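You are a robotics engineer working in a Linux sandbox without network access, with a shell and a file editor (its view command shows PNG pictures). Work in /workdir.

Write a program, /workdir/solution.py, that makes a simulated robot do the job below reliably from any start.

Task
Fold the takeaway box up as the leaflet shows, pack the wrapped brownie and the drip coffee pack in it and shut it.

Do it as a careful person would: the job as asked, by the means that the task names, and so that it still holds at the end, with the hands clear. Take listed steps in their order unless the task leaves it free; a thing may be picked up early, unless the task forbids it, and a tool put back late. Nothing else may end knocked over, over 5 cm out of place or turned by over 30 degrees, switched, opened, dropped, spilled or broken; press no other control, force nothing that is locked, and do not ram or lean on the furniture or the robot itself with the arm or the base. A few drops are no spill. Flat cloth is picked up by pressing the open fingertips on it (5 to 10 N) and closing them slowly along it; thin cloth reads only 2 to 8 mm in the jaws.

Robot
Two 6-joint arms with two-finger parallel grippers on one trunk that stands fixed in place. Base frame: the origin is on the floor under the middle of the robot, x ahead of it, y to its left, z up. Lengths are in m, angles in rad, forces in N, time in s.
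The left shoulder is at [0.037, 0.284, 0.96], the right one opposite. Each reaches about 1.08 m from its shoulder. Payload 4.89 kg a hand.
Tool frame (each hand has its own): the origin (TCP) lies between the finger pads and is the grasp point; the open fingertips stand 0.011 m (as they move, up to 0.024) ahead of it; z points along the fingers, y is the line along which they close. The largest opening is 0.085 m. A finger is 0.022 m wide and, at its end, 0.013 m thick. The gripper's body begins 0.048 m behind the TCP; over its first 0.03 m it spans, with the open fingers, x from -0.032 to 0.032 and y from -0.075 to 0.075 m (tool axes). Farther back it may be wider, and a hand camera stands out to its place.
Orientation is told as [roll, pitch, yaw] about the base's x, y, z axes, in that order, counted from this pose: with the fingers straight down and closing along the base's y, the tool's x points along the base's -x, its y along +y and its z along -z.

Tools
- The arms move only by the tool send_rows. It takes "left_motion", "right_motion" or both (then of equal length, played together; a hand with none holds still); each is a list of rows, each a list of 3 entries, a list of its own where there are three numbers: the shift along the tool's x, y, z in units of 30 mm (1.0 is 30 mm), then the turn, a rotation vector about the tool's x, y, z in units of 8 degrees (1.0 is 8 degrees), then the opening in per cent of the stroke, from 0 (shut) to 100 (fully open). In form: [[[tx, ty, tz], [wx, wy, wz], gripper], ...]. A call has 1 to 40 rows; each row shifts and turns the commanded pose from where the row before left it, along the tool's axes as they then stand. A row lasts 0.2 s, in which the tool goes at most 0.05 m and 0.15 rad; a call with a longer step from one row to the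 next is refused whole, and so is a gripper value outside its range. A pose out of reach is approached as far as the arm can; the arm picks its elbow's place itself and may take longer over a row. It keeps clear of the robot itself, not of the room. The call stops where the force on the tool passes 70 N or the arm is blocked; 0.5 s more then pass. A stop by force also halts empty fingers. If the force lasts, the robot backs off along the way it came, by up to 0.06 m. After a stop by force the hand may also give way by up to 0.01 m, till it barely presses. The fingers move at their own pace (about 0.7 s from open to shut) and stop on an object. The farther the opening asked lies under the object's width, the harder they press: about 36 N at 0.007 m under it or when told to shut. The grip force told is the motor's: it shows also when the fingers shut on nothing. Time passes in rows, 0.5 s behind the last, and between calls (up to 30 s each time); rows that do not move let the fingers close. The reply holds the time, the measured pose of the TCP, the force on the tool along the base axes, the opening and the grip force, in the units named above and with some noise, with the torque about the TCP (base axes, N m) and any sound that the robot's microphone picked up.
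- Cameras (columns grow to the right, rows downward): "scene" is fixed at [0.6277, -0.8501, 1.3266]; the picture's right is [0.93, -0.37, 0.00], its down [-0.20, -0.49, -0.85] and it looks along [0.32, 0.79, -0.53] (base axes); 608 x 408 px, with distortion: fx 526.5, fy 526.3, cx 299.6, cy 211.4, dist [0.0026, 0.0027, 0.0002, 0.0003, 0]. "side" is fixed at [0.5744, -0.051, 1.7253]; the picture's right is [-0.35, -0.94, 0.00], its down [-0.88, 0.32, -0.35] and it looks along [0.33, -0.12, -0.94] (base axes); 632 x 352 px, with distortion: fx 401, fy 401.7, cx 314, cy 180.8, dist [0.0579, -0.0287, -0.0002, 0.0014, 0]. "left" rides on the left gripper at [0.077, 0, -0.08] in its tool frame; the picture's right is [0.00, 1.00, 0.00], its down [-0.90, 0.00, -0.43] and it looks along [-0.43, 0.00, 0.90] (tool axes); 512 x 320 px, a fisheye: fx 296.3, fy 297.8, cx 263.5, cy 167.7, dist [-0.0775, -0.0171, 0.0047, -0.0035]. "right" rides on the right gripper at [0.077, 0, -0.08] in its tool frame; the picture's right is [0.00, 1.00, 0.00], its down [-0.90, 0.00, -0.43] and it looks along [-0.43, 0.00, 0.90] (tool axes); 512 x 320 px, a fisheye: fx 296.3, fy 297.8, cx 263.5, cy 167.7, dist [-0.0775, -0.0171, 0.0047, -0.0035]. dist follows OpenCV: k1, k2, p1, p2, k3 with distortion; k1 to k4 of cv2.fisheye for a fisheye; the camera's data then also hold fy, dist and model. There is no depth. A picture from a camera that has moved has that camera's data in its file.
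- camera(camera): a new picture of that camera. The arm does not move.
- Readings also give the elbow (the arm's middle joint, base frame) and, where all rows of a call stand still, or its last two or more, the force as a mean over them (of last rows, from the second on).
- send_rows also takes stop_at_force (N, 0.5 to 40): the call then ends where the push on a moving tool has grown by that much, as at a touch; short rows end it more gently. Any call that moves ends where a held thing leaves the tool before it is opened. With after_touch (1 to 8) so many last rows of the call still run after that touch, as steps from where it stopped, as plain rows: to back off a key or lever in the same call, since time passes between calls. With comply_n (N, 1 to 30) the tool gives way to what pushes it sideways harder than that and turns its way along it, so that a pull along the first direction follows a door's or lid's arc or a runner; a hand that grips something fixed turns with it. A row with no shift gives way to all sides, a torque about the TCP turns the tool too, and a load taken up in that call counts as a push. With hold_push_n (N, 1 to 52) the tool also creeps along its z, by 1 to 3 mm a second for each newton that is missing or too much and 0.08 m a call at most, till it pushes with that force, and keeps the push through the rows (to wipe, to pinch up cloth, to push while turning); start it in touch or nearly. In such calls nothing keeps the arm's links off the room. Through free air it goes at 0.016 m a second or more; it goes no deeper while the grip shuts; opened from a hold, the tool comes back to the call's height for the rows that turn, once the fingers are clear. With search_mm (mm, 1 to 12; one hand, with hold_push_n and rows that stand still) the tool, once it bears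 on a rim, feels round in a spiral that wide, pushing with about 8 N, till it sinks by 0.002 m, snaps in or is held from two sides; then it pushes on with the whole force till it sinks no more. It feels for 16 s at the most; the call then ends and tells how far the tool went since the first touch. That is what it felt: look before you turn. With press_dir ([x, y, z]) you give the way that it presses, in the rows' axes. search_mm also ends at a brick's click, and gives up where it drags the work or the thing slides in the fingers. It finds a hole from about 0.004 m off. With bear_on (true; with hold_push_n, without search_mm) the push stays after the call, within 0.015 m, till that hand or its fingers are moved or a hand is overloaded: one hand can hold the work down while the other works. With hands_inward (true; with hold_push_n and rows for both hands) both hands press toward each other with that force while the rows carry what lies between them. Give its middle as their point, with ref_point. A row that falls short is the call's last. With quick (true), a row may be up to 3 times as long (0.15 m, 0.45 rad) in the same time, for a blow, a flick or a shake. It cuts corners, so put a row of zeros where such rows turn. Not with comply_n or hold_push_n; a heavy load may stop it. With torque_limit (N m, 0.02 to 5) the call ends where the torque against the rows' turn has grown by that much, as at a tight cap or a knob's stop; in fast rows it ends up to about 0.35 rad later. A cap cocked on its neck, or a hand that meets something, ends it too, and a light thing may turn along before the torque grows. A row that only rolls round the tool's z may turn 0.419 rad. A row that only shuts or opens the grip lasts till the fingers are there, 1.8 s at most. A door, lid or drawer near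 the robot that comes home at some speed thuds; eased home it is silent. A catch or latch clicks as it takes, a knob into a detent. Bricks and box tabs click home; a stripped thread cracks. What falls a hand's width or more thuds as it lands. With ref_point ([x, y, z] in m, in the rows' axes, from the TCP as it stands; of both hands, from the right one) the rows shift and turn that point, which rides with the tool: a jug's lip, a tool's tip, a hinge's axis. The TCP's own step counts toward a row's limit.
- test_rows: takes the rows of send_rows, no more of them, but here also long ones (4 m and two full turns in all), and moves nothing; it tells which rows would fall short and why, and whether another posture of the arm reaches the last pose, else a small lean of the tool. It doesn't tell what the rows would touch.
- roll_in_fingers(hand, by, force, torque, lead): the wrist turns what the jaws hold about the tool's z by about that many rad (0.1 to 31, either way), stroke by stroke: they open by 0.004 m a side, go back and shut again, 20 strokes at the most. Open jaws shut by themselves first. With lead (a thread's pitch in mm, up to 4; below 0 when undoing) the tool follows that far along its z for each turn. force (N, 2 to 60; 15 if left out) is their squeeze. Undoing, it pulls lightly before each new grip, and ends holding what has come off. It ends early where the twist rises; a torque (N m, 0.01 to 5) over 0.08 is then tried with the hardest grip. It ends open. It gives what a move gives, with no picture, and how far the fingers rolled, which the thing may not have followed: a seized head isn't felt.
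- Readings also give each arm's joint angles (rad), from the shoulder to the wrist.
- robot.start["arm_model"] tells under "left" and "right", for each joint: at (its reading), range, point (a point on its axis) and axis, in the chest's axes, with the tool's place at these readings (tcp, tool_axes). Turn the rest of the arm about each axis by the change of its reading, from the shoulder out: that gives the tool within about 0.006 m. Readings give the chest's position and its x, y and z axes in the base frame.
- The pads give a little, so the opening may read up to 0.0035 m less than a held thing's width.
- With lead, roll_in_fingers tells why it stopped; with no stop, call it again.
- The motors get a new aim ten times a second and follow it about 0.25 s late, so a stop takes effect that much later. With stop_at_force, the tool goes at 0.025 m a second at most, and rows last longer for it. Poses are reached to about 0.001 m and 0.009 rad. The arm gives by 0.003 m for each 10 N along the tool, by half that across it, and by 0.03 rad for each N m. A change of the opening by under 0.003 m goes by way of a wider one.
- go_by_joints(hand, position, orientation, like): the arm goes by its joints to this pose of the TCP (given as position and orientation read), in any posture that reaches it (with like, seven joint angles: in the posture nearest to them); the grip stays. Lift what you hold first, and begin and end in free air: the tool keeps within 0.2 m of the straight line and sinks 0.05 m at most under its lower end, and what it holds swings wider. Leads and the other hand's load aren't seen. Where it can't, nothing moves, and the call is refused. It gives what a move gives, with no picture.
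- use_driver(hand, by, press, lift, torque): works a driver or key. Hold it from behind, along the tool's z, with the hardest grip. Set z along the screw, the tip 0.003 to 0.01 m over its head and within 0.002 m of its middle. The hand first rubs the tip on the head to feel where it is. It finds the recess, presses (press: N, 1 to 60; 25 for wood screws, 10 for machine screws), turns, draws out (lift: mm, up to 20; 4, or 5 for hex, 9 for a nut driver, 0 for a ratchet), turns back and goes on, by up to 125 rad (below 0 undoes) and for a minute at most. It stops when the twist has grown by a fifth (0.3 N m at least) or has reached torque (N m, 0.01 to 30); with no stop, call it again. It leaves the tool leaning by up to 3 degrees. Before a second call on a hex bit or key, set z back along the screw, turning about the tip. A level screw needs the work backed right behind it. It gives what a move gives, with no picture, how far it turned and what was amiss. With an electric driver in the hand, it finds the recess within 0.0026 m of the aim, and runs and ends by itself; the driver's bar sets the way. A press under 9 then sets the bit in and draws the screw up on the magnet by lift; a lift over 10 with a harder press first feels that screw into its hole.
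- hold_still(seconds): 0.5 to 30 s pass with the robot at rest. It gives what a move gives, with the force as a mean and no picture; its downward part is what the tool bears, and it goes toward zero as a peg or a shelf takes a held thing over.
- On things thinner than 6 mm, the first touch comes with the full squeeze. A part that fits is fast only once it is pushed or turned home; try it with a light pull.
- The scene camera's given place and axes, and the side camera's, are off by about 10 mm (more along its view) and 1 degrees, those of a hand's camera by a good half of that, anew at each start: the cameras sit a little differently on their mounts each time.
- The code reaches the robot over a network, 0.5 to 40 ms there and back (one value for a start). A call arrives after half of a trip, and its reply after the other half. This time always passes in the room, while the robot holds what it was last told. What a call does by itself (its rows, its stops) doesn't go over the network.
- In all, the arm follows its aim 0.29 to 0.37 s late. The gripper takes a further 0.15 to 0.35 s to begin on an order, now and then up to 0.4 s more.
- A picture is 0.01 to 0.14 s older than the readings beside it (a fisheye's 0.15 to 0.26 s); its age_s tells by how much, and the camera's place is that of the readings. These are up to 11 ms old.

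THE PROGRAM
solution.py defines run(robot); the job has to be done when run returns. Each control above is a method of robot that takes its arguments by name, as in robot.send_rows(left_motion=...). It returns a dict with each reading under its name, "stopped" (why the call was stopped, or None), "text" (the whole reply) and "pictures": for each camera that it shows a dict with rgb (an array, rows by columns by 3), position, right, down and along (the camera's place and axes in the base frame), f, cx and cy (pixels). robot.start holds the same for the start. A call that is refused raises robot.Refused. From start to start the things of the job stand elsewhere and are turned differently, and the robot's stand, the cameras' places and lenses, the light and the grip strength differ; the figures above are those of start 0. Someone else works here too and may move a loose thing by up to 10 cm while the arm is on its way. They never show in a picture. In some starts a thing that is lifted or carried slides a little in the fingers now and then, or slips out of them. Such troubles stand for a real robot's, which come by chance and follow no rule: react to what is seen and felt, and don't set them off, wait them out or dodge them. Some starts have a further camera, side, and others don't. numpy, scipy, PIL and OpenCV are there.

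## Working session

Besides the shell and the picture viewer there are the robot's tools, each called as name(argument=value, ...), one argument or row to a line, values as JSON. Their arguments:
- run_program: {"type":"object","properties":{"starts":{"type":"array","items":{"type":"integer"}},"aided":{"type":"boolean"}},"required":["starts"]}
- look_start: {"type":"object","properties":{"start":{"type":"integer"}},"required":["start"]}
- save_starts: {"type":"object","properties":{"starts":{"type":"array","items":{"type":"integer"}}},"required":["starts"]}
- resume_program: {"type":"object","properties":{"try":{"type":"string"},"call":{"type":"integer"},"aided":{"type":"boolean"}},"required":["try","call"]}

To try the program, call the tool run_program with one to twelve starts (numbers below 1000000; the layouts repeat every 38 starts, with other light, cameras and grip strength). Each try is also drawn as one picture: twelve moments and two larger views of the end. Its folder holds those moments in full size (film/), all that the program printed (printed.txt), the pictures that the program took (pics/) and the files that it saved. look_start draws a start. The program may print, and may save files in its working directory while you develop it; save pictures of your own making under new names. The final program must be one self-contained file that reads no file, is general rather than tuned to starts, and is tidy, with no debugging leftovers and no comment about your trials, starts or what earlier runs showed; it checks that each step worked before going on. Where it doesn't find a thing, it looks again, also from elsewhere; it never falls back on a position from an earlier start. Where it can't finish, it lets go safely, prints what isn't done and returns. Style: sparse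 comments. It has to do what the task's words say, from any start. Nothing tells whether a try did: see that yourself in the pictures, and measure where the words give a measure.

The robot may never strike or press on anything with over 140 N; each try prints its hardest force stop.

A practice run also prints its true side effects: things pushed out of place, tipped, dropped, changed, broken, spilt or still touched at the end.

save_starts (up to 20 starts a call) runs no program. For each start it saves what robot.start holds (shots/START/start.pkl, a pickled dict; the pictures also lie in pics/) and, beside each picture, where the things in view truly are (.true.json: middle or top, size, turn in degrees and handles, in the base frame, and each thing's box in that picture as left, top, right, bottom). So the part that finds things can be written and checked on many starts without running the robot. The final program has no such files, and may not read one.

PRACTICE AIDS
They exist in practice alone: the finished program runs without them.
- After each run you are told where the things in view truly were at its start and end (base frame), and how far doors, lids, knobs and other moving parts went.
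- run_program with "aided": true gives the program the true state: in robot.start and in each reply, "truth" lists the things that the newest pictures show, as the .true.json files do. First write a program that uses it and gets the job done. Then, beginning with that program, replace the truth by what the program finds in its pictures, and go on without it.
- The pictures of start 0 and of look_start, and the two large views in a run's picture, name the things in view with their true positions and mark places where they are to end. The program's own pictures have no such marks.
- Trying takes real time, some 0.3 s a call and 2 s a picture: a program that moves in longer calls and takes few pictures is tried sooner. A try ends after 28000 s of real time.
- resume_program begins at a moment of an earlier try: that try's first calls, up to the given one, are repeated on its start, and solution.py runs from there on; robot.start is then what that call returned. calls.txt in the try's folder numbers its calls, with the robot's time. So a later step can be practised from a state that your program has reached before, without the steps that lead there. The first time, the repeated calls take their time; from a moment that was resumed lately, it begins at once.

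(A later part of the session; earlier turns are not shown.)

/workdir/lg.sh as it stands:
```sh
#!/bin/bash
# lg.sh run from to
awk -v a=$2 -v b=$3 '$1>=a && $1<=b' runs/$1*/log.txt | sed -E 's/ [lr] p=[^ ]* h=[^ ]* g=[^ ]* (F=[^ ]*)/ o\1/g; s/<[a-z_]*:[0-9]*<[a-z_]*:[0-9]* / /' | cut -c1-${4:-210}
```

run_program(
  starts=[2,16,1,8],
  aided=true,
)

```text
start 2: the program ran to its end; ended at 799 s after 407 calls; force stops 0; side effects: none; picture: runs/069_start2/film.png
truly, at the start (base frame, m): takeaway box middle [0.75, -0.04, 0.749], turned -90.0 degrees; wrapped brownie middle [0.855, 0.251, 0.756], turned 109.0 degrees; takeaway box inside top [0.754, -0.04, 0.751], turned -90.0 degrees; drip coffee pack middle [0.904, -0.25, 0.756], turned -167.0 degrees; takeaway box left inner wall middle [0.75, 0.141, 0.749], turned to -0.0 degrees (shut 90.0, open 0.0); takeaway box left wall top middle [0.75, 0.11, 0.749], turned to -0.0 degrees (shut 90.0, open 0.0); takeaway box left front ear middle [0.679, 0.064, 0.749], turned to -0.0 degrees (shut 90.0, open 0.0); takeaway box right inner wall middle [0.75, -0.221, 0.749], turned to -0.0 degrees (shut 90.0, open 0.0); takeaway box left outer wall middle [0.75, 0.078, 0.749], turned to 0.0 degrees (shut 90.0, open 0.0); takeaway box right front ear middle [0.679, -0.144, 0.749], turned to -0.0 degrees (shut 90.0, open 0.0); takeaway box right wall top middle [0.75, -0.19, 0.749], turned to -0.0 degrees (shut 90.0, open 0.0); takeaway box right outer wall middle [0.75, -0.158, 0.749], turned to 0.0 degrees (shut 90.0, open 0.0); takeaway box left back ear middle [0.821, 0.064, 0.749], turned to 0.0 degrees (shut 90.0, open 0.0); takeaway box right back ear middle [0.821, -0.144, 0.749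], turned to 0.0 degrees (shut 90.0, open 0.0); takeaway box front wall middle [0.677, -0.04, 0.749], turned to 0.0 degrees (shut 90.0, open 0.0); takeaway box left lid wing middle [0.894, 0.058, 0.749], turned to 0.0 degrees (shut 90.0, open 0.0)
truly, at the end (base frame, m): takeaway box middle [0.701, -0.039, 0.749], turned -91.0 degrees; wrapped brownie middle [0.7, -0.026, 0.775], turned 89.0 degrees; takeaway box inside top [0.705, -0.039, 0.751], turned -91.0 degrees; drip coffee pack middle [0.7, -0.039, 0.759], turned -91.0 degrees; takeaway box left wall top middle [0.702, 0.046, 0.808], turned to 83.7 degrees (shut 90.0, open 0.0); takeaway box right wall top middle [0.7, -0.124, 0.808], turned to 83.8 degrees (shut 90.0, open 0.0); takeaway box left lid wing middle [0.702, 0.037, 0.786], turned to 92.0 degrees (shut 90.0, open 0.0); takeaway box left outer wall middle [0.702, 0.05, 0.779], turned to 89.5 degrees (shut 90.0, open 0.0); takeaway box left front ear middle [0.676, 0.046, 0.777], turned to 89.3 degrees (shut 90.0, open 0.0); takeaway box right front ear middle [0.674, -0.124, 0.777], turned to 89.5 degrees (shut 90.0, open 0.0); takeaway box left inner wall middle [0.702, 0.042, 0.78], turned to 95.6 degrees (shut 90.0, open 0.0); takeaway box right outer wall middle [0.7, -0.127, 0.779], turned to 89.5 degrees (shut 90.0, open 0.0); takeaway box left back ear middle [0.726, 0.046, 0.776], turned to 89.4 degrees (shut 90.0, open 0.0); takeaway box right lid wing middle [0.701, -0.115, 0.786], turned to 92.6 degrees (shut 90.0, open 0.0); takeaway box right inner wall middle [0.7, -0.12, 0.78], turned to 95.4 degrees (shut 90.0, open 0.0); takeaway box right back ear middle [0.724, -0.124, 0.776], turned to 89.4 degrees (shut 90.0, open 0.0)
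truly, parts that move: takeaway box left inner wall turns from 90 (shut) to 0 (open) degrees: -0 at the start, -0 to 102.1 on the way, 95.6 at the end; takeaway box left wall top turns from 90 (shut) to 0 (open) degrees: -0 at the start, -0 to 98 on the way, 83.7 at the end; takeaway box left front ear turns from 90 (shut) to 0 (open) degrees: -0 at the start, -72 to 150.7 on the way, 89.3 at the end; takeaway box right inner wall turns from 90 (shut) to 0 (open) degrees: -0 at the start, -0 to 108.8 on the way, 95.4 at the end; takeaway box left outer wall turns from 90 (shut) to 0 (open) degrees: 0 at the start, -0.1 to 90.5 on the way, 89.5 at the end; takeaway box right front ear turns from 90 (shut) to 0 (open) degrees: -0 at the start, -68.4 to 151.9 on the way, 89.5 at the end; takeaway box right wall top turns from 90 (shut) to 0 (open) degrees: -0 at the start, -0 to 98 on the way, 83.8 at the end; takeaway box right outer wall turns from 90 (shut) to 0 (open) degrees: 0 at the start, -0.1 to 90.5 on the way, 89.5 at the end
[-0.8, 0.1, -0.0, 0.5] cof[2, 0, 0] bro[-1, -1, -2] front=92/91 back=90/91 lid=-49/-53 flap=57/? eFL=90/? eBL=89/? oL=89/? tL=85/83 iL=95/? eFR=90/89 eBR=88/89 oR=89/90 tR=85/83 iR=95/98 wR=94/93
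#296 t=576 look 0.82 at 706,-39,0 err [-0.3, 0.4, -0.0, 0.2] cof[2, 0, 0] bro[-1, -1, -2] front=91/91 back=90/91 lid=-49/-53 flap=57/? eFL=90/? eBL=89/? oL=89/? tL=85/83 iL=95/96 eFR=90/89 eBR=88/89 oR=90/90 tR=85/83 iR=95/98 wR=94/93
#312 t=622 look 0.92 at 705,-40,-0 err [-0.6, -0.7, -0.0, -0.0] cof[2, 0, 0] bro[-1, -1, -2] front=93/91 back=91/90 lid=-52/-53 flap=58/? eFL=90/? eBL=89/? oL=88/? tL=85/83 iL=95/96 wL=95/92 eFR=90/89 eBR=88/89 oR=91/90 tR=85/84 iR=95/97 wR=94/93
== 15 free the tray (call 312)
== 16 pack the coffee (call 316)
grip 47.300000000000004 22.2
grip 47.300000000000004 21.5
#335 t=659 look 0.95 at 704,-39,-0 err [-0.2, 0.1, -0.0, -0.1] bro[-1, -1, -2] front=92/91 back=89/88 lid=-52/-53 flap=59/55 eFL=90/89 eBL=89/? oL=91/? tL=86/83 iL=95/? wL=96/? eFR=90/89 eBR=88/89 oR=88/90 tR=85/84 iR=95/96 wR=93/93
== 17 pack the brownie (call 336)
grip 40.9 2.8
grip 40.9 2.2
#358 t=696 look 0.93 at 704,-39,-0 err [-0.5, 0.3, -0.0, -0.0]  front=91/91 back=89/88 lid=-53/-53 flap=60/55 eFL=90/89 eBL=89/89 oL=89/90 tL=86/83 iL=95/96 wL=95/92 eFR=90/89 eBR=88/? oR=89/? tR=86/84 iR=95/? wR=94/?
== 18 swing the lid (call 359)
#366 t=711 look 0.92 at 704,-39,0 err [-0.1, 0.1, -0.0, 0.1]  front=91/91 back=89/88 lid=-53/-53 flap=60/55 eFL=90/? eBL=89/? oL=88/? tL=86/83 iL=95/? wL=94/92 eFR=90/90 eBR=88/90 oR=90/90 tR=86/84 iR=95/96 wR=95/93
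#372 t=732 look 0.94 at 703,-38,0 err [-1.0, 0.9, -0.0, 0.4]  front=90/91 back=90/91 lid=43/41 flap=54/55 eFL=90/? eBL=89/? oL=89/? tL=86/83 iL=95/? wL=94/92 eFR=90/90 eBR=88/90 oR=92/90 tR=86/84 iR=95/96 wR=95/93
== 19 tuck the flap (call 372)
#387 t=766 look 0.95 at 702,-39,-1 err [0.0, 1.0, -0.0, 0.0]  front=90/88 back=87/88 lid=97/92 flap=79/87 eFL=90/? eBL=89/? oL=89/? tL=86/84 iL=95/? wL=94/92 eFR=90/89 eBR=88/89 oR=89/90 tR=87/84 iR=95/96 wR=95/93
== 20 square the box (call 387)
#394 t=776 look 0.95 at 702,-39,-1 err [0.0, 0.8, -0.0, 0.1]  front=90/88 back=87/88 lid=94/92 flap=80/87 eFL=90/? eBL=89/? oL=89/? tL=86/84 iL=95/? wL=94/92 eFR=90/90 eBR=88/90 oR=90/90 tR=87/84 iR=95/96 wR=95/93
#407 t=799 look 0.95 at 700,-39,-0 err [-0.6, 0.4, -0.0, 0.7]  front=90/? back=90/? lid=89/? flap=88/? eFL=90/89 eBL=89/89 oL=89/90 tL=86/84 iL=95/96 wL=94/92 eFR=90/90 eBR=88/89 oR=89/90 tR=88/84 iR=95/95 wR=95/93
real 1223 sim 798.6

start 16: the program ran to its end; ended at 366 s after 192 calls; force stops 0; side effects: takeaway box is still touched; takeaway box right side is still touched; picture: runs/069_start16/film.png
truly, at the start (base frame, m): takeaway box middle [0.8, 0.01, 0.749], turned -90.0 degrees; wrapped brownie middle [1.013, 0.208, 0.756], turned -128.0 degrees; takeaway box inside top [0.804, 0.01, 0.751], turned -90.0 degrees; drip coffee pack middle [0.921, -0.247, 0.756], turned 37.0 degrees; takeaway box left inner wall middle [0.8, 0.191, 0.749], turned to -0.0 degrees (shut 90.0, open 0.0); takeaway box left wall top middle [0.8, 0.16, 0.749], turned to -0.0 degrees (shut 90.0, open 0.0); takeaway box left front ear middle [0.729, 0.114, 0.749], turned to -0.0 degrees (shut 90.0, open 0.0); takeaway box left outer wall middle [0.8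, 0.128, 0.749], turned to 0.0 degrees (shut 90.0, open 0.0); takeaway box left back ear middle [0.871, 0.114, 0.749], turned to 0.0 degrees (shut 90.0, open 0.0); takeaway box right front ear middle [0.729, -0.094, 0.749], turned to -0.0 degrees (shut 90.0, open 0.0); takeaway box front wall middle [0.727, 0.01, 0.749], turned to 0.0 degrees (shut 90.0, open 0.0); takeaway box left lid wing middle [0.944, 0.108, 0.749], turned to 0.0 degrees (shut 90.0, open 0.0); takeaway box right inner wall middle [0.8, -0.171, 0.749], turned to -0.0 degrees (shut 90.0, open 0.0); takeaway box right wall top middle [0.8, -0.14, 0.749], turned to -0.0 degrees (shut 90.0, open 0.0); takeaway box right outer wall middle [0.8, -0.108, 0.749], turned to 0.0 degrees (shut 90.0, open 0.0); takeaway box back wall middle [0.873, 0.01, 0.749], turned to -0.0 degrees (shut 90.0, open 0.0)
truly, at the end (base frame, m): takeaway box middle [0.755, 0.012, 0.749], turned -101.0 degrees; wrapped brownie middle [1.013, 0.208, 0.756], turned -128.0 degrees; takeaway box inside top [0.759, 0.011, 0.751], turned -101.0 degrees; drip coffee pack middle [0.921, -0.247, 0.756], turned 37.0 degrees; takeaway box right front ear middle [0.715, -0.067, 0.776], turned to 90.3 degrees (shut 90.0, open 0.0); takeaway box right back ear middle [0.764, -0.076, 0.777], turned to 89.9 degrees (shut 90.0, open 0.0); takeaway box right outer wall middle [0.733, -0.103, 0.749], turned to -0.1 degrees (shut 90.0, open 0.0); takeaway box right wall top middle [0.727, -0.135, 0.749], turned to 0.7 degrees (shut 90.0, open 0.0); takeaway box front wall middle [0.712, 0.02, 0.778], turned to 91.2 degrees (shut 90.0, open 0.0); takeaway box back wall middle [0.799, 0.004, 0.779], turned to 88.8 degrees (shut 90.0, open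 0.0); takeaway box right inner wall middle [0.721, -0.166, 0.75], turned to 0.0 degrees (shut 90.0, open 0.0); takeaway box right lid wing middle [0.807, -0.097, 0.84], turned to 0.5 degrees (shut 90.0, open 0.0); takeaway box lid middle [0.826, -0.001, 0.84], turned to -38.3 degrees (shut 90.0, open 0.0); takeaway box left wall top middle [0.771, 0.096, 0.808], turned to 85.3 degrees (shut 90.0, open 0.0); takeaway box left lid wing middle [0.843, 0.095, 0.84], turned to 1.3 degrees (shut 90.0, open 0.0); takeaway box left inner wall middle [0.77, 0.092, 0.78], turned to 94.0 degrees (shut 90.0, open 0.0)
truly, parts that move: takeaway box left inner wall turns from 90 (shut) to 0 (open) degrees: -0 at the start, -0 to 100.6 on the way, 94 at the end; takeaway box left wall top turns from 90 (shut) to 0 (open) degrees: -0 at the start, -0 to 98.3 on the way, 85.3 at the end; takeaway box left front ear turns from 90 (shut) to 0 (open) degrees: -0 at the start, -71.1 to 152.8 on the way, 89.3 at the end; takeaway box left outer wall turns from 90 (shut) to 0 (open) degrees: 0 at the start, -0.1 to 90.5 on the way, 89.5 at the end; takeaway box left back ear turns from 90 (shut) to 0 (open) degrees: 0 at the start, -58.9 to 151.4 on the way, 89.3 at the end; takeaway box right front ear turns from 90 (shut) to 0 (open) degrees: -0 at the start, -67.5 to 152.5 on the way, 90.3 at the end; takeaway box front wall turns from 90 (shut) to 0 (open) degrees: 0 at the start, 0 to 158.8 on the way, 91.2 at the end; takeaway box left lid wing turns from 90 (shut) to 0 (open) degrees: 0 at the start, 0 to 4.4 on the way, 1.3 at the end
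err [0.5, 0.2, 2.0, 0.1] cof[3, 0, 0] bro[4, 5, 0] 
table {'x': 666, 'y': 10, 'z': 750, 'yaw': 0} mounts [5.0, 3.3, 2.3, 0.7, -0.3, -0.5, -0.2, 3.7, 9.4, 3.2, -0.1, 0.3, 0.2, -0.2] ['coffee', 'brownie']
== 1 turn the blank (call 12)
== 2 lift the lid (call 12)
#19 t=30 look 0.85 at 801,10,0 err [0.8, -0.2, 2.0, 0.1] cof[3, 0, 0] bro[4, 5, 0] 
#23 t=36 look 0.71 at 759,11,-11 err [1.0, -0.1, -0.0, 0.2] cof[3, 0, 0] bro[4, 5, 0] 
#41 t=63 look 0.62 at 757,11,-11 err [-0.2, -0.3, -0.0, 0.5] cof[3, 0, 0] bro[4, 5, 0] back=21/22 lid=42/38
== 3 raise the back wall (call 41)
#53 t=96 look 0.68 at 759,10,-12 err [1.5, 0.5, -0.0, 0.3] cof[3, 0, 0] bro[4, 5, 0] back=82/78 lid=-44/-39 eBL=-30/-31 eBR=-29/-31
== 4 raise the front wall (call 53)
#62 t=109 look 0.65 at 757,11,-12 err [0.3, -0.3, -0.0, 0.5] cof[3, 0, 0] bro[4, 5, 0] back=82/78 lid=-45/-39 eBL=-30/-31 eBR=-30/-31
#84 t=147 look 0.85 at 759,10,-10 err [0.2, 0.3, 0.2, 0.8] cof[3, 0, 0] bro[4, 5, 0] front=86/94 back=81/78 lid=-55/-39 eFL=-32/-40 eBL=-30/-31 eFR=0/-38 eBR=-30/?
== 5 fold the right ears (call 84)
#92 t=157 look 0.79 at 756,11,-10 err [0.2, -0.4, 0.2, 0.7] cof[3, 0, 0] bro[4, 5, 0] front=89/94 back=82/78 lid=-46/-39 eFL=-34/-40 eBL=-30/-31 eFR=0/-38 eBR=-30/?
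#112 t=205 look 0.84 at 755,10,-10 err [-1.5, -0.8, -0.0, 0.7] cof[3, 0, 0] bro[4, 5, 0] front=84/84 back=81/80 lid=-42/-39 eFL=-38/-40 eBL=-30/-31 eFR=90/? eBR=89/90
== 6 fold the left ears (call 112)
#121 t=220 look 0.73 at 754,12,-11 err [-0.7, 0.3, -0.0, -0.6] cof[3, 0, 0] bro[4, 5, 0] front=85/84 back=81/80 lid=-42/-40 eFL=-40/-40 eBL=-29/? eFR=90/90 eBR=89/90
#141 t=269 look 0.81 at 754,13,-11 err [-0.2, 0.5, 0.2, -0.7] cof[3, 0, 0] bro[4, 5, 0] front=83/84 back=78/78 lid=-39/-40 eFL=90/90 eBL=89/? eFR=90/90 eBR=89/90
== 7 square the walls (call 141)
#149 t=288 look 0.82 at 754,13,-11 err [-0.1, 0.5, 0.2, -0.7] cof[3, 0, 0] bro[4, 5, 0] front=90/93 back=89/89 lid=-39/-38 eFL=90/90 eBL=88/? eFR=90/90 eBR=89/90
== 8 raise the left side (call 149)
#167 t=324 look 0.83 at 754,11,-11 err [0.1, -0.5, 0.2, 0.3] cof[3, 0, 0] bro[4, 5, 0] front=91/93 back=88/89 lid=-38/-38 eFL=90/? eBL=87/? oL=47/? iL=25/22 eFR=90/90 eBR=89/90
== 9 lock the left side (call 167)
#191 t=365 look 0.79 at 754,13,-11 err [-1.2, 1.0, 0.2, 0.4] cof[3, 0, 0] bro[4, 5, 0] front=91/91 back=88/89 lid=-37/-38 eFL=90/? eBL=87/? oL=89/? tL=85/85 iL=95/94 eFR=90/90 eBR=89/90
FAILED at call 191 Failed('the side wall did not click home') ['lock_side:1019']
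real 488 sim 365.0

start 1: the program ran to its end; ended at 83 s after 54 calls; force stops 1, the hardest at 106 N; side effects: takeaway box is still touched; picture: runs/069_start1/film.png
truly, at the start (base frame, m): takeaway box middle [0.629, -0.205, 0.749], turned -45.0 degrees; wrapped brownie middle [0.475, 0.031, 0.756], turned 77.0 degrees; takeaway box inside top [0.632, -0.202, 0.751], turned -45.0 degrees; drip coffee pack middle [0.917, -0.178, 0.756], turned -150.0 degrees; takeaway box right front ear middle [0.652, -0.329, 0.749], turned to -0.0 degrees (shut 90.0, open 0.0); takeaway box left inner wall middle [0.501, -0.077, 0.749], turned to -0.0 degrees (shut 90.0, open 0.0); takeaway box front wall middle [0.578, -0.257, 0.749], turned to 0.0 degrees (shut 90.0, open 0.0); takeaway box right outer wall middle [0.712, -0.288, 0.749], turned to 0.0 degrees (shut 90.0, open 0.0); takeaway box right wall top middle [0.735, -0.311, 0.749], turned to -0.0 degrees (shut 90.0, open 0.0); takeaway box right inner wall middle [0.757, -0.333, 0.749], turned to -0.0 degrees (shut 90.0, open 0.0); takeaway box left wall top middle [0.523, -0.099, 0.749], turned to -0.0 degrees (shut 90.0, open 0.0); takeaway box left outer wall middle [0.546, -0.122, 0.749], turned to 0.0 degrees (shut 90.0, open 0.0); takeaway box right back ear middle [0.753, -0.228, 0.749], turned to 0.0 degrees (shut 90.0, open 0.0); takeaway box left back ear middle [0.606, -0.081, 0.749], turned to 0.0 degrees (shut 90.0, open 0.0); takeaway box left front ear middle [0.505, -0.182, 0.749], turned to -0.0 degrees (shut 90.0, open 0.0); takeaway box back wall middle [0.681, -0.153, 0.749], turned to -0.0 degrees (shut 90.0, open 0.0)
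truly, at the end (base frame, m): takeaway box middle [0.573, -0.205, 0.749], turned -60.0 degrees; wrapped brownie middle [0.475, 0.031, 0.756], turned 77.0 degrees; takeaway box inside top [0.576, -0.203, 0.751], turned -60.0 degrees; drip coffee pack middle [0.917, -0.178, 0.756], turned -150.0 degrees; takeaway box front wall middle [0.51, -0.241, 0.75], turned to 1.0 degrees (shut 90.0, open 0.0); takeaway box right front ear middle [0.563, -0.331, 0.75], turned to 0.2 degrees (shut 90.0, open 0.0); takeaway box back wall middle [0.635, -0.169, 0.759], turned to 18.1 degrees (shut 90.0, open 0.0); takeaway box right outer wall middle [0.632, -0.307, 0.75], turned to 0.5 degrees (shut 90.0, open 0.0); takeaway box right lid wing middle [0.726, -0.229, 0.803], turned to 1.3 degrees (shut 90.0, open 0.0); takeaway box right back ear middle [0.686, -0.26, 0.758], turned to 0.0 degrees (shut 90.0, open 0.0); takeaway box left front ear middle [0.459, -0.151, 0.75], turned to 0.1 degrees (shut 90.0, open 0.0); takeaway box right wall top middle [0.648, -0.335, 0.75], turned to 0.5 degrees (shut 90.0, open 0.0); takeaway box left outer wall middle [0.514, -0.103, 0.75], turned to 0.3 degrees (shut 90.0, open 0.0); takeaway box lid middle [0.678, -0.144, 0.804], turned to 40.2 degrees (shut 90.0, open 0.0); takeaway box left back ear middle [0.581, -0.08, 0.758], turned to 0.1 degrees (shut 90.0, open 0.0); box board middle [0.689, -0.145, 0.744], turned -45.0 degrees
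truly, parts that move: takeaway box right front ear turns from 90 (shut) to 0 (open) degrees: -0 at the start, -0 to 0.2 on the way, 0.2 at the end; takeaway box left inner wall turns from 90 (shut) to 0 (open) degrees: -0 at the start, -0 to -0 on the way, -0 at the end; takeaway box front wall turns from 90 (shut) to 0 (open) degrees: 0 at the start, 0 to 1 on the way, 1 at the end; takeaway box right outer wall turns from 90 (shut) to 0 (open) degrees: 0 at the start, 0 to 0.7 on the way, 0.5 at the end; takeaway box right wall top turns from 90 (shut) to 0 (open) degrees: -0 at the start, -0 to 0.5 on the way, 0.5 at the end; takeaway box right inner wall turns from 90 (shut) to 0 (open) degrees: -0 at the start, -0 to 0.3 on the way, 0.3 at the end; takeaway box left wall top turns from 90 (shut) to 0 (open) degrees: -0 at the start, -0.1 to -0 on the way, -0.1 at the end; takeaway box left outer wall turns from 90 (shut) to 0 (open) degrees: 0 at the start, 0 to 0.3 on the way, 0.3 at the end
== 0 find the blank (call 0)
#12 t=16 survey at 630,-205,45 err [0.3, -0.9, 0.8, 0.4] cof[4, 2, 0] bro[1, 7, 2] 
table {'x': 535, 'y': -304, 'z': 749, 'yaw': 46} mounts [-4.0, -1.1, 7.4, 0.1, 0.2, 0.5, -0.1, 1.1, -5.6, 3.2, -0.2, -0.3, 0.3, 0.1] ['coffee', 'brownie']
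== 1 turn the blank (call 12)
== 2 lift the lid (call 12)
#19 t=30 look 0.86 at 630,-205,45 err [0.7, -0.6, 0.8, 0.3] cof[4, 2, 0] bro[1, 7, 2] 
#24 t=38 look 0.74 at 577,-206,32 err [1.1, -0.6, -0.1, 0.5] cof[4, 2, 0] bro[1, 7, 2] 
#43 t=67 look 0.64 at 574,-207,31 err [0.3, -0.5, -0.1, 0.6] cof[4, 2, 0] bro[1, 7, 2] back=19/19 lid=42/41
== 3 raise the back wall (call 43)
#52 t=80 look 0.63 at 576,-207,31 err [0.6, -0.3, -0.1, 0.8] cof[4, 2, 0] bro[1, 7, 2] back=19/18 lid=41/40
FAILED at call 53 Failed('a hand was stopped: stopped in row 10 (left hand): the force on the tool passed its limit at 106 N (the readings are from after the stop) (hand on the other arm); the commanded pose is now the measured one') ['raise_back:888', 'arrive:395', 'go:392', 'move:386']
real 114 sim 82.7

start 8: the program ran to its end; ended at 35 s after 19 calls; force stops 0; side effects: takeaway box is still touched; picture: runs/069_start8/film.png
truly, at the start (base frame, m): takeaway box middle [0.832, 0.004, 0.749], turned 139.0 degrees; wrapped brownie middle [0.89, 0.211, 0.756], turned -96.0 degrees; takeaway box inside top [0.83, 0.001, 0.751], turned 139.0 degrees; drip coffee pack middle [0.869, -0.306, 0.756], turned -152.0 degrees; takeaway box right inner wall middle [0.695, 0.122, 0.749], turned to -0.0 degrees (shut 90.0, open 0.0); takeaway box right wall top middle [0.718, 0.102, 0.749], turned to -0.0 degrees (shut 90.0, open 0.0); takeaway box right outer wall middle [0.743, 0.081, 0.749], turned to 0.0 degrees (shut 90.0, open 0.0); takeaway box tuck flap middle [0.694, -0.157, 0.749], turned to -0.0 degrees (shut 90.0, open 0.0); takeaway box right front ear middle [0.8, 0.126, 0.749], turned to -0.0 degrees (shut 90.0, open 0.0); takeaway box right back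 ear middle [0.707, 0.018, 0.749], turned to 0.0 degrees (shut 90.0, open 0.0); takeaway box left lid wing middle [0.812, -0.169, 0.749], turned to 0.0 degrees (shut 90.0, open 0.0); takeaway box lid middle [0.738, -0.106, 0.749], turned to -0.0 degrees (shut 90.0, open 0.0); takeaway box right lid wing middle [0.664, -0.041, 0.749], turned to 0.0 degrees (shut 90.0, open 0.0); takeaway box left back ear middle [0.864, -0.118, 0.749], turned to 0.0 degrees (shut 90.0, open 0.0); takeaway box back wall middle [0.784, -0.052, 0.749], turned to -0.0 degrees (shut 90.0, open 0.0); takeaway box front wall middle [0.879, 0.059, 0.749], turned to 0.0 degrees (shut 90.0, open 0.0)
truly, at the end (base frame, m): takeaway box middle [0.832, 0.004, 0.749], turned 139.0 degrees; wrapped brownie middle [0.89, 0.211, 0.756], turned -96.0 degrees; takeaway box inside top [0.83, 0.001, 0.751], turned 139.0 degrees; drip coffee pack middle [0.869, -0.306, 0.756], turned -152.0 degrees; takeaway box front wall middle [0.88, 0.059, 0.749], turned to 0.1 degrees (shut 90.0, open 0.0); box board middle [0.832, -0.032, 0.744], turned -90.0 degrees; takeaway box right front ear middle [0.8, 0.126, 0.749], turned to 0.1 degrees (shut 90.0, open 0.0); takeaway box right outer wall middle [0.743, 0.081, 0.749], turned to 0.1 degrees (shut 90.0, open 0.0); takeaway box back wall middle [0.785, -0.051, 0.75], turned to -0.0 degrees (shut 90.0, open 0.0); takeaway box left front ear middle [0.958, -0.009, 0.75], turned to 0.0 degrees (shut 90.0, open 0.0); takeaway box right back ear middle [0.707, 0.018, 0.749], turned to 0.0 degrees (shut 90.0, open 0.0); takeaway box right wall top middle [0.719, 0.102, 0.75], turned to -0.0 degrees (shut 90.0, open 0.0); takeaway box left outer wall middle [0.921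, -0.072, 0.749], turned to 0.0 degrees (shut 90.0, open 0.0); takeaway box left back ear middle [0.865, -0.118, 0.75], turned to -0.0 degrees (shut 90.0, open 0.0); takeaway box right inner wall middle [0.695, 0.122, 0.75], turned to -0.0 degrees (shut 90.0, open 0.0); takeaway box left wall top middle [0.946, -0.094, 0.75], turned to -0.0 degrees (shut 90.0, open 0.0)
truly, parts that move: takeaway box right inner wall turns from 90 (shut) to 0 (open) degrees: -0 at the start, -0 to -0 on the way, -0 at the end; takeaway box right wall top turns from 90 (shut) to 0 (open) degrees: -0 at the start, -0 to -0 on the way, -0 at the end; takeaway box right outer wall turns from 90 (shut) to 0 (open) degrees: 0 at the start, 0 to 0.1 on the way, 0.1 at the end; takeaway box tuck flap turns from 90 (shut) to 0 (open) degrees: -0 at the start, -0 to -0 on the way, -0 at the end; takeaway box right front ear turns from 90 (shut) to 0 (open) degrees: -0 at the start, -0 to 0.1 on the way, 0.1 at the end; takeaway box right back ear turns from 90 (shut) to 0 (open) degrees: 0 at the start, 0 to 0 on the way, 0 at the end; takeaway box left lid wing turns from 90 (shut) to 0 (open) degrees: 0 at the start, 0 to 0 on the way, 0 at the end; takeaway box lid turns from 90 (shut) to 0 (open) degrees: -0 at the start, -0 to -0 on the way, -0 at the end
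== 0 find the blank (call 0)
#12 t=16 survey at 833,3,-131 err [-0.1, 1.0, 1.4, -0.1] cof[-1, 1, -2] 
table {'x': 613, 'y': 3, 'z': 749, 'yaw': 0} mounts [-8.6, 3.5, -0.2, -0.3, 0.1, -0.2, 0.1, 7.1, 1.2, 2.9, 0.0, 0.6, -0.3, -0.1] ['coffee']
== 1 turn the blank (call 12)
== 2 lift the lid (call 12)
FAILED at call 18 Failed('a pose is out of reach') ['lift_lid:865', 'hold:777', 'look:1363', 'look:718', 'go:392', 'move:388']
real 50 sim 34.5
```

```bash
cd /workdir; ./lg.sh 069_start16 178 191 250; echo; grep -n lock_side runs/069_start2/log.txt | tail -42 | sed -E 's/ [lr] p=[^ ]* h=[^ ]* g=[^ ]* (F=[^ ]*)/ o\1/g' | grep -v roll | cut -c1-170; echo; sed -n '34,60p' runs/069_start1/log.txt | cut -c1-230
```

```text
178 t=349 lock_side:1001 l* p=[-1,79,39] h=15.3 g=24.2/9 F=[-3,-3,8] oF=[0,-1,33] iL=63,oL=89,tL=98,eFL=89,eBL=89,eFR=90,eBR=90,front=91,back=89,wL=1  
179 t=350 lock_side:1002 l* p=[0,84,40] h=15.8 g=14.8/11 F=[-4,-3,11] oF=[1,-1,33] iL=101,oL=89,tL=72,eFL=89,eBL=89,eFR=90,eBR=90,wL=1,front=91,back=89  
180 t=352 grip:399<lock_side:1003 l* p=[0,86,38] h=14.3 g=9.1/20 F=[-5,3,8] oF=[0,-2,33] iL=100,oL=90,tL=80,eFL=90,eBL=90,eFR=90,eBR=90,wL=1,front=91,back=89  heard: click
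181 t=354 grip:399 l* p=[0,86,38] h=14.3 g=9.1/20 F=[-3,2,7] oF=[0,-1,33] iL=100,oL=90,tL=80,eFL=90,eBL=90,eFR=90,eBR=90,wL=1,front=91,back=89  
182 t=355 lock_side:1012 l* p=[0,86,38] h=14.2 g=9.1/20 F=[-6,3,15] oF=[0,-1,35] iL=100,oL=90,tL=80,eFL=90,eBL=90,eFR=90,eBR=90,wL=1,front=91,back=89  
183 t=356 lock_side:1012 l* p=[0,86,37] h=12.9 g=9.1/19 F=[-4,1,21] oF=[1,0,35] iL=99,oL=90,tL=81,eFL=90,eBL=90,eFR=90,eBR=90,wL=1,front=91,back=89  
184 t=357 lock_side:1012 l* p=[1,86,34] h=9.5 g=9.1/19 F=[-5,1,21] oF=[1,-1,35] iL=98,oL=90,eFL=89,eBL=89,tL=83,eFR=90,eBR=90,wL=1,front=91,back=89  
185 t=358 lock_side:1012 l* p=[1,86,30] h=5.7 g=9.1/19 F=[-4,1,21] oF=[1,0,35] oL=90,iL=96,eBL=89,eFL=89,tL=84,eFR=90,eBR=90,front=91,back=89,wL=1  
186 t=359 lock_side:1012 l* p=[2,86,27] h=2.8 g=9.1/19 F=[-4,3,24] oF=[2,-1,34] oL=90,iL=95,eBL=90,eFL=90,eFR=90,eBR=90,tL=85,front=91,back=89,wL=1  
187 t=360 lock_side:1014 l* p=[2,86,27] h=2.8 g=9.1/20 F=[1,3,1] oF=[1,0,35] oL=90,iL=95,eBL=89,eFL=89,eFR=90,eBR=90,tL=85,front=91,back=89,wL=1  
188 t=362 grip:399<lock_side:1015 l* p=[3,85,27] h=3.3 g=30.3/0 F=[0,0,0] oF=[1,0,35] iL=94,oL=90,eBL=89,eFL=89,eFR=90,eBR=90,tL=85,front=91,back=89,wL=1  
189 t=363 lock_side:1016 l* p=[2,85,102] h=79.2 g=30.3/0 F=[-1,0,0] oF=[0,-1,35] eFR=90,eBR=90,tL=85,iL=94,oL=90,wL=1,eBL=89,eFL=89,front=91,back=89  
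190 t=365 look:718 l* p=[-27,147,193] h=157.8 g=85.1/0 F=[0,-1,0] oF=[2,0,35] eFR=90,eBR=90,front=91,back=89,lid=-38,tL=85,wL=1,iL=94  

165:187 t=362 dwell:425<lock_side:998 oF=[0,-1,3] oF=[-1,-1,36] tL=95,eBR=92,eFR=90,oL=88,eBL=89,iL=35,eFL=89,wL=1,back=91,front=91  
167:189 t=365 lock_side:1001 l* p=[0,74,50] h=24.5 g=37.6/1 F=[1,0,1] oF=[-2,-2,35] tL=98,iL=39,oL=88,eBR=92,eFR=90,eBL=89,eFL=89,wL=1,back=91,front=91  
168:190 t=367 lock_side:1001 l* p=[1,76,41] h=17.1 g=28.0/1 F=[-2,-2,0] oF=[0,-1,35] iL=57,oL=89,tL=98,eBR=92,eBL=89,eFL=89,eFR=90,wL=1,back=91,front=91 stopped in row 5 
169:191 t=368 lock_side:1001 l* p=[0,78,41] h=16.5 g=28.0/1 F=[2,-1,1] oF=[-2,-1,35] iL=59,oL=89,tL=98,eBR=92,eFL=89,eBL=89,eFR=90,wL=1,front=91,back=91  
170:192 t=370 lock_side:1001 l* p=[-1,78,40] h=16.2 g=23.8/20 F=[-4,-7,9] oF=[1,0,35] iL=64,oL=89,tL=97,eFL=89,eBR=92,eBL=89,eFR=90,wL=1,front=91,back=91  
171:193 t=371 lock_side:1002 l* p=[0,85,39] h=15.1 g=9.1/32 F=[-5,-1,12] oF=[-1,-1,35] iL=102,oL=90,tL=78,eFL=89,eBL=89,eBR=92,eFR=90,wL=1,back=91,front=91  
172:194 t=372 grip:399<lock_side:1003 l* p=[0,85,39] h=15.1 g=9.1/33 F=[-4,0,12] oF=[0,-1,35] iL=102,oL=90,tL=78,eFL=89,eBL=89,eBR=92,eFR=90,wL=1,back=91,front=91  
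173:195 t=374 grip:399<pinch:822<lock_side:1009 l* p=[0,85,39] h=15.1 g=9.1/33 F=[-3,1,10] oF=[0,-1,35] iL=102,oL=90,tL=78,eFL=89,eBL=89,eBR=92,eFR=90,wL=1,back=91,front=
174:196 t=375 lock_side:1012 l* p=[0,85,39] h=15.1 g=9.1/33 F=[-5,0,18] oF=[0,-1,34] iL=102,oL=90,tL=79,eFL=89,eBL=89,eBR=92,eFR=90,wL=1,back=91,front=91  
175:197 t=376 lock_side:1012 l* p=[0,85,39] h=15.0 g=9.1/33 F=[-5,2,23] oF=[1,0,34] iL=101,oL=90,tL=79,eFL=89,eBL=89,eBR=92,eFR=90,wL=1,back=91,front=91  
176:198 t=377 lock_side:1012 l* p=[0,85,39] h=14.7 g=9.1/33 F=[-8,1,32] oF=[1,0,34] iL=100,oL=90,tL=81,eFL=89,eBL=89,eBR=92,eFR=90,wL=1,back=91,front=91  heard: click
177:199 t=379 lock_side:1014 l* p=[0,85,39] h=14.7 g=9.1/32 F=[4,-4,0] oF=[-1,0,36] iL=99,oL=90,tL=81,eFL=89,eBL=89,eBR=92,eFR=90,wL=1,back=91,front=91  
178:200 t=381 grip:399<lock_side:1015 l* p=[-1,85,39] h=15.7 g=30.4/0 F=[1,1,0] oF=[0,-1,35] iL=98,oL=90,tL=82,eFL=89,eBL=89,eBR=92,eFR=90,wL=1,back=91,front=91  
179:201 t=382 lock_side:1016 l* p=[-1,87,113] h=90.1 g=30.4/0 F=[-1,0,0] oF=[1,0,34] eBR=92,eFR=90,tL=82,wL=1,iL=98,oL=90,eFL=89,eBL=89,back=91,front=91  
206:231 t=440 lock_side:988 oF=[0,1,12] r* p=[3,-205,46] h=25.8 g=0.0/25 F=[-1,0,0] tL=82,iL=98,oL=90,eFL=89,eBL=89,iR=22,tR=1,front=91,wL=1,oR=49,back=91,eBR=92  
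212:237 t=455 dwell:425<lock_side:998 oF=[0,0,13] oF=[0,1,2] tR=95,tL=82,iL=98,oL=90,eFL=89,oR=88,eBL=89,eBR=89,iR=34,eFR=89,front=91  
214:239 t=459 lock_side:1001 oF=[0,0,13] r* p=[-1,-75,50] h=24.6 g=38.3/0 F=[0,0,0] tR=98,iR=39,tL=82,iL=98,oL=90,eFL=89,oR=88,eFR=89,eBR=89,eBL=89,front=91  
215:240 t=460 lock_side:1001 oF=[0,2,14] r* p=[-1,-77,42] h=17.9 g=27.3/1 F=[0,0,1] iR=58,oR=89,tL=82,iL=98,tR=98,oL=90,eFL=90,eFR=89,eBR=89,eBL=90,front=91 stopped in ro
216:241 t=462 lock_side:1001 oF=[-1,0,12] r* p=[0,-78,40] h=15.8 g=28.5/1 F=[0,2,1] iR=58,oR=89,tL=82,iL=98,oL=90,tR=98,eFL=89,eBR=89,eFR=89,eBL=89,back=91  
217:242 t=464 lock_side:1001 oF=[1,-1,11] r* p=[0,-80,35] h=10.8 g=20.3/1 F=[0,0,1] iR=88,oR=89,tL=82,iL=98,oL=90,eFL=89,eBR=90,eFR=90,tR=80,eBL=89,back=91,front=91 stopp
218:243 t=465 lock_side:1001 oF=[-3,0,12] r* p=[0,-80,35] h=11.1 g=20.3/0 F=[1,-1,-1] iR=88,oR=89,tL=82,iL=98,oL=90,eFL=89,eBR=90,eFR=90,tR=80,eBL=89,back=91,front=91  
219:244 t=466 lock_side:1002 oF=[0,1,13] r* p=[-1,-85,35] h=11.5 g=9.2/23 F=[0,-2,3] iR=109,oR=90,tL=82,iL=98,oL=90,eFL=89,tR=71,eFR=89,eBR=89,eBL=89,front=91  
220:245 t=468 grip:399<lock_side:1003 oF=[-1,1,13] r* p=[-1,-85,35] h=11.5 g=9.2/23 F=[1,-3,2] iR=109,oR=90,tL=82,iL=98,oL=90,eFL=89,tR=71,eFR=89,eBR=89,eBL=89,front=91  
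221:246 t=470 grip:399<pinch:822<lock_side:1009 oF=[0,0,12] r* p=[-1,-85,35] h=11.5 g=9.2/24 F=[1,-3,2] iR=109,oR=90,tL=82,iL=98,oL=90,eFL=89,tR=71,eFR=89,eBR=89,eBL=89,f
222:247 t=471 lock_side:1012 oF=[0,1,13] r* p=[-1,-85,35] h=11.5 g=9.2/24 F=[-2,-5,9] iR=109,oR=90,tL=82,iL=98,oL=90,eFL=89,tR=72,eFR=89,eBR=89,eBL=89,front=91  
223:248 t=472 lock_side:1012 oF=[1,1,10] r* p=[-1,-85,35] h=11.3 g=9.2/24 F=[-6,-6,19] iR=108,oR=90,tL=82,iL=98,oL=90,eFL=89,tR=72,eFR=90,eBR=90,eBL=89,front=91  
224:249 t=473 lock_side:1012 oF=[2,0,11] r* p=[0,-85,34] h=10.2 g=9.2/24 F=[-9,-5,25] iR=101,oR=90,tL=82,iL=98,oL=90,eFL=89,eFR=89,eBR=89,tR=79,eBL=89,front=91  
225:250 t=474 lock_side:1012 oF=[3,2,11] r* p=[1,-85,32] h=7.5 g=9.2/24 F=[-8,-7,26] iR=99,oR=90,tL=82,iL=98,oL=90,eFL=89,eBR=90,eFR=90,tR=81,eBL=89,front=91  heard: clic
226:251 t=475 lock_side:1014 oF=[0,2,13] r* p=[1,-85,31] h=7.3 g=9.2/24 F=[-1,-2,5] oR=90,iR=99,tL=82,iL=98,oL=90,eFL=89,eBR=89,eFR=89,tR=82,eBL=89,front=91  
227:252 t=477 grip:399<lock_side:1015 oF=[-1,1,14] r* p=[1,-85,31] h=8.0 g=30.6/0 F=[1,-1,0] oR=90,iR=98,tL=82,iL=98,oL=90,eFL=89,eBR=89,eFR=89,tR=82,eBL=89,front=91  
228:253 t=478 lock_side:1016 oF=[1,0,13] r* p=[0,-85,107] h=84.1 g=30.6/0 F=[0,1,-1] tL=82,iL=98,oL=90,eFL=89,eBL=89,tR=82,iR=98,oR=90,eBR=89,eFR=89,front=91  

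45 t=71 lift:420<hold:768<raise_back:885 l* p=[-29,9,56] h=39.7 g=85.4/0 F=[0,0,0] r p=[-20,-150,191] h=155.7 g=85.2/0 F=[0,0,1] back=19,lid=41  
46 t=72 hold:771<raise_back:885 l* p=[-28,-19,25] h=10.4 g=85.4/0 F=[0,1,0] r p=[-20,-150,191] h=155.6 g=85.2/0 F=[0,0,-1] back=19,lid=41  
47 t=73 hold:771<raise_back:885 l* p=[-29,-20,26] h=11.4 g=85.4/0 F=[1,0,0] r p=[-20,-150,191] h=155.7 g=85.2/0 F=[1,-1,1] back=19,lid=41  
48 t=75 touch:403<hold:772<raise_back:885 l* p=[-29,-20,18] h=3.0 g=85.4/0 F=[0,-1,1] r p=[-20,-150,191] h=155.7 g=85.2/0 F=[0,0,0] back=18,lid=41 stopped in row 6 (left hand): the force on the tool changed by as much as was asked
49 t=77 push:406<bear:409<hold:775 l* p=[-28,-21,17] h=2.1 g=85.5/0 F=[1,10,40] r p=[-21,-149,192] h=156.6 g=85.2/0 F=[0,0,0] back=18,lid=40  
50 t=78 push:406<relax:417<hold:776 l* p=[-28,-21,17] h=1.9 g=85.5/0 F=[0,1,39] r p=[-21,-149,192] h=156.4 g=85.2/0 F=[1,0,0] back=18,lid=40  
51 t=80 look:718<look:1363<hold:777 l p=[-28,-21,17] h=1.9 g=85.5/0 F=[0,0,39] r* p=[-27,-148,191] h=155.6 g=85.2/0 F=[0,0,0] back=18,lid=40  
53 t=83 raise_back:888 l p=[-31,-16,17] h=1.5 g=85.9/1 F=[-1,-10,26] r* p=[103,-190,125] h=86.0 g=85.2/0 F=[-1,0,0] back=18,wR=1,lid=40 stopped in row 10 (left hand): the force on the tool passed its limit at 106 N (the readings a
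```

View /workdir/runs/069_start2/film.png

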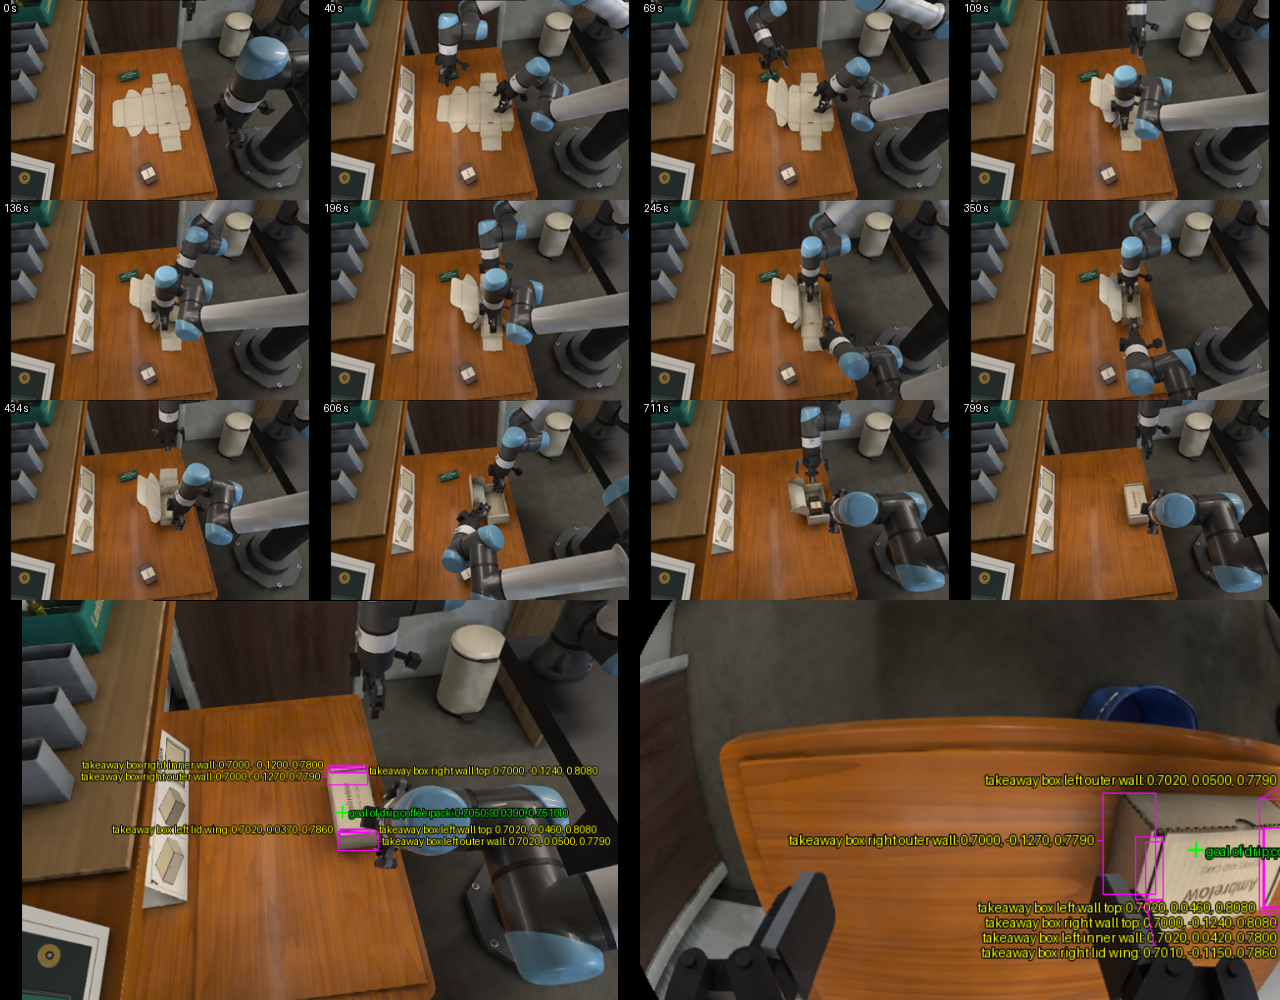

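```bash
cd /workdir && sed -n '8,34p' runs/069_start1/log.txt | cut -c1-200; ls runs/069_start1/film runs/069_start1/pics | head -50
```

```text
16 t=26 push:406<bear:409<hold:775 l* p=[-29,-20,16] h=1.2 g=85.6/1 F=[4,9,39] r p=[-12,-146,181] h=145.8 g=85.2/0 F=[0,0,0]   
17 t=27 push:406<relax:417<hold:776 l* p=[-29,-20,16] h=1.1 g=85.6/0 F=[2,-1,38] r p=[-12,-146,180] h=145.6 g=85.2/0 F=[0,0,0]   
18 t=30 look:718<look:1363<hold:777 l p=[-29,-20,16] h=1.1 g=85.6/0 F=[1,-1,39] r* p=[-28,-149,193] h=157.4 g=85.2/0 F=[-1,-1,0]   
20 t=34 push:406<slide:810<station:818 l* p=[-65,53,16] h=0.2 g=86.6/0 F=[5,-6,19] r p=[-27,-149,194] h=157.8 g=85.2/0 F=[0,0,0]   
21 t=35 push:406<bear:409<slide:812 l* p=[-28,-20,16] h=-0.3 g=87.0/2 F=[8,0,41] r p=[90,-188,194] h=158.2 g=85.2/0 F=[0,0,1]   
22 t=37 push:406<relax:417<slide:813 l* p=[-28,-20,16] h=-0.3 g=87.0/2 F=[0,-2,39] r p=[90,-188,194] h=158.3 g=85.2/0 F=[0,0,0]   
23 t=38 look:718<look:1363<station:819 l p=[-28,-20,16] h=-0.3 g=87.0/2 F=[0,-2,39] r* p=[-29,-150,190] h=154.6 g=85.2/0 F=[1,0,0]   
25 t=42 lift_edge:833<lift_lid:875 l p=[-31,9,16] h=-0.3 g=87.0/3 F=[0,-2,40] r* p=[192,-103,60] h=35.4 g=0.0/18 F=[0,0,0]   
26 t=43 lift_edge:835<lift_lid:875 l p=[-31,9,16] h=-0.3 g=87.0/2 F=[0,-3,39] r* p=[192,-104,32] h=7.3 g=0.0/19 F=[0,0,0]   
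27 t=44 lift_edge:835<lift_lid:875 l p=[-31,9,16] h=-0.3 g=87.0/2 F=[1,-2,39] r* p=[192,-102,31] h=6.4 g=0.0/19 F=[-1,0,0]   
28 t=45 lift_edge:836<lift_lid:875 l p=[-31,9,16] h=-0.2 g=87.0/2 F=[0,-2,39] r* p=[189,-102,25] h=0.6 g=0.0/19 F=[2,0,3]   
29 t=46 lift_edge:839<lift_lid:875 l p=[-31,9,16] h=-0.2 g=87.0/3 F=[0,-2,39] r* p=[183,-102,25] h=0.4 g=0.0/19 F=[2,-1,3]   
30 t=47 lift_edge:839<lift_lid:875 l p=[-31,9,16] h=-0.2 g=87.0/3 F=[-1,-2,38] r* p=[181,-102,25] h=0.5 g=0.0/14 F=[5,2,2]   
31 t=48 lift_edge:839<lift_lid:875 l p=[-31,9,16] h=-0.2 g=87.0/2 F=[-1,-2,39] r* p=[181,-102,25] h=0.6 g=0.0/14 F=[9,-1,1]   
32 t=48 lift_edge:839<lift_lid:875 l p=[-32,8,16] h=0.1 g=87.0/3 F=[-4,-1,40] r* p=[179,-103,25] h=0.4 g=0.0/14 F=[14,-4,2]   
33 t=49 lift_edge:842<lift_lid:875 l p=[-32,9,16] h=0.1 g=87.5/3 F=[-2,-2,39] r* p=[179,-103,27] h=2.1 g=0.0/14 F=[11,-4,0]   
34 t=50 lift_edge:842<lift_lid:875 l p=[-32,8,16] h=0.1 g=87.5/3 F=[-3,-1,39] r* p=[178,-103,32] h=7.0 g=0.0/15 F=[10,-3,0] wR=2,back=2,lid=2  
35 t=51 lift_edge:842<lift_lid:875 l p=[-32,8,16] h=0.1 g=87.5/3 F=[-3,-1,39] r* p=[177,-103,40] h=15.2 g=0.0/14 F=[13,-6,1] wR=3,back=3,lid=5  
36 t=52 lift_edge:842<lift_lid:875 l p=[-32,9,16] h=0.1 g=87.5/2 F=[-3,0,39] r* p=[176,-103,47] h=21.9 g=0.0/14 F=[15,-7,1] wR=5,back=4,lid=8  
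37 t=54 lift_edge:846<lift_lid:875 l p=[-32,9,15] h=-0.1 g=87.5/2 F=[-4,-1,39] r* p=[157,-103,78] h=53.2 g=0.0/14 F=[7,-2,3] wR=14,back=2,lid=38  
38 t=56 lift_lid:876 l p=[-32,9,15] h=-0.1 g=87.5/2 F=[-4,0,39] r* p=[189,-105,38] h=14.2 g=0.0/18 F=[0,0,0] lid=14  
39 t=57 lift_lid:877 l p=[-32,9,15] h=-0.1 g=87.5/3 F=[-3,0,39] r* p=[176,-105,34] h=10.4 g=0.0/14 F=[11,-1,3] lid=14  
40 t=63 lift_lid:878 l p=[-32,9,15] h=-0.0 g=87.5/3 F=[-3,-2,38] r* p=[35,-105,118] h=94.0 g=0.0/19 F=[2,0,1] wR=10,back=48,lid=86  
41 t=65 lift_lid:879 l p=[-32,9,15] h=-0.0 g=87.5/2 F=[-3,0,39] r* p=[156,-176,162] h=138.1 g=0.0/19 F=[0,0,0] back=19,wR=1,lid=41  
42 t=67 look:718<look:1363<confirm:733 l p=[-32,9,15] h=-0.0 g=87.5/2 F=[-3,-2,39] r* p=[-26,-149,192] h=156.5 g=85.2/0 F=[0,1,0] back=19,lid=41  
44 t=69 lift:420<hold:768<raise_back:885 l* p=[-26,11,21] h=6.2 g=85.4/0 F=[1,0,0] r p=[-20,-150,191] h=155.6 g=85.2/0 F=[-1,-1,0] back=19,lid=41 stopped in row 5 (left hand): the held thing left the 
45 t=71 lift:420<hold:768<raise_back:885 l* p=[-29,9,56] h=39.7 g=85.4/0 F=[0,0,0] r p=[-20,-150,191] h=155.7 g=85.2/0 F=[0,0,1] back=19,lid=41  
runs/069_start1/film:
00_0s.png
01_6s.png
02_21s.png
03_27s.png
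04_34s.png
05_47s.png
06_52s.png
07_63s.png
08_69s.png
09_75s.png
10_83s.png
11_83s.png

runs/069_start1/pics:
000_left.json
000_left.png
000_right.json
000_right.png
000_scene.json
000_scene.png
000_side.json
000_side.png
003_left.json
003_left.png
004_right.json
004_right.png
006_left.json
006_left.png
007_right.json
007_right.png
010_left.json
010_left.png
011_right.json
011_right.png
013_left.json
013_left.png
014_right.json
014_right.png
023_right.json
023_right.png
029_right.json
029_right.png
053_right.json
053_right.png
064_right.json
064_right.png
067_scene.json
067_scene.png
```

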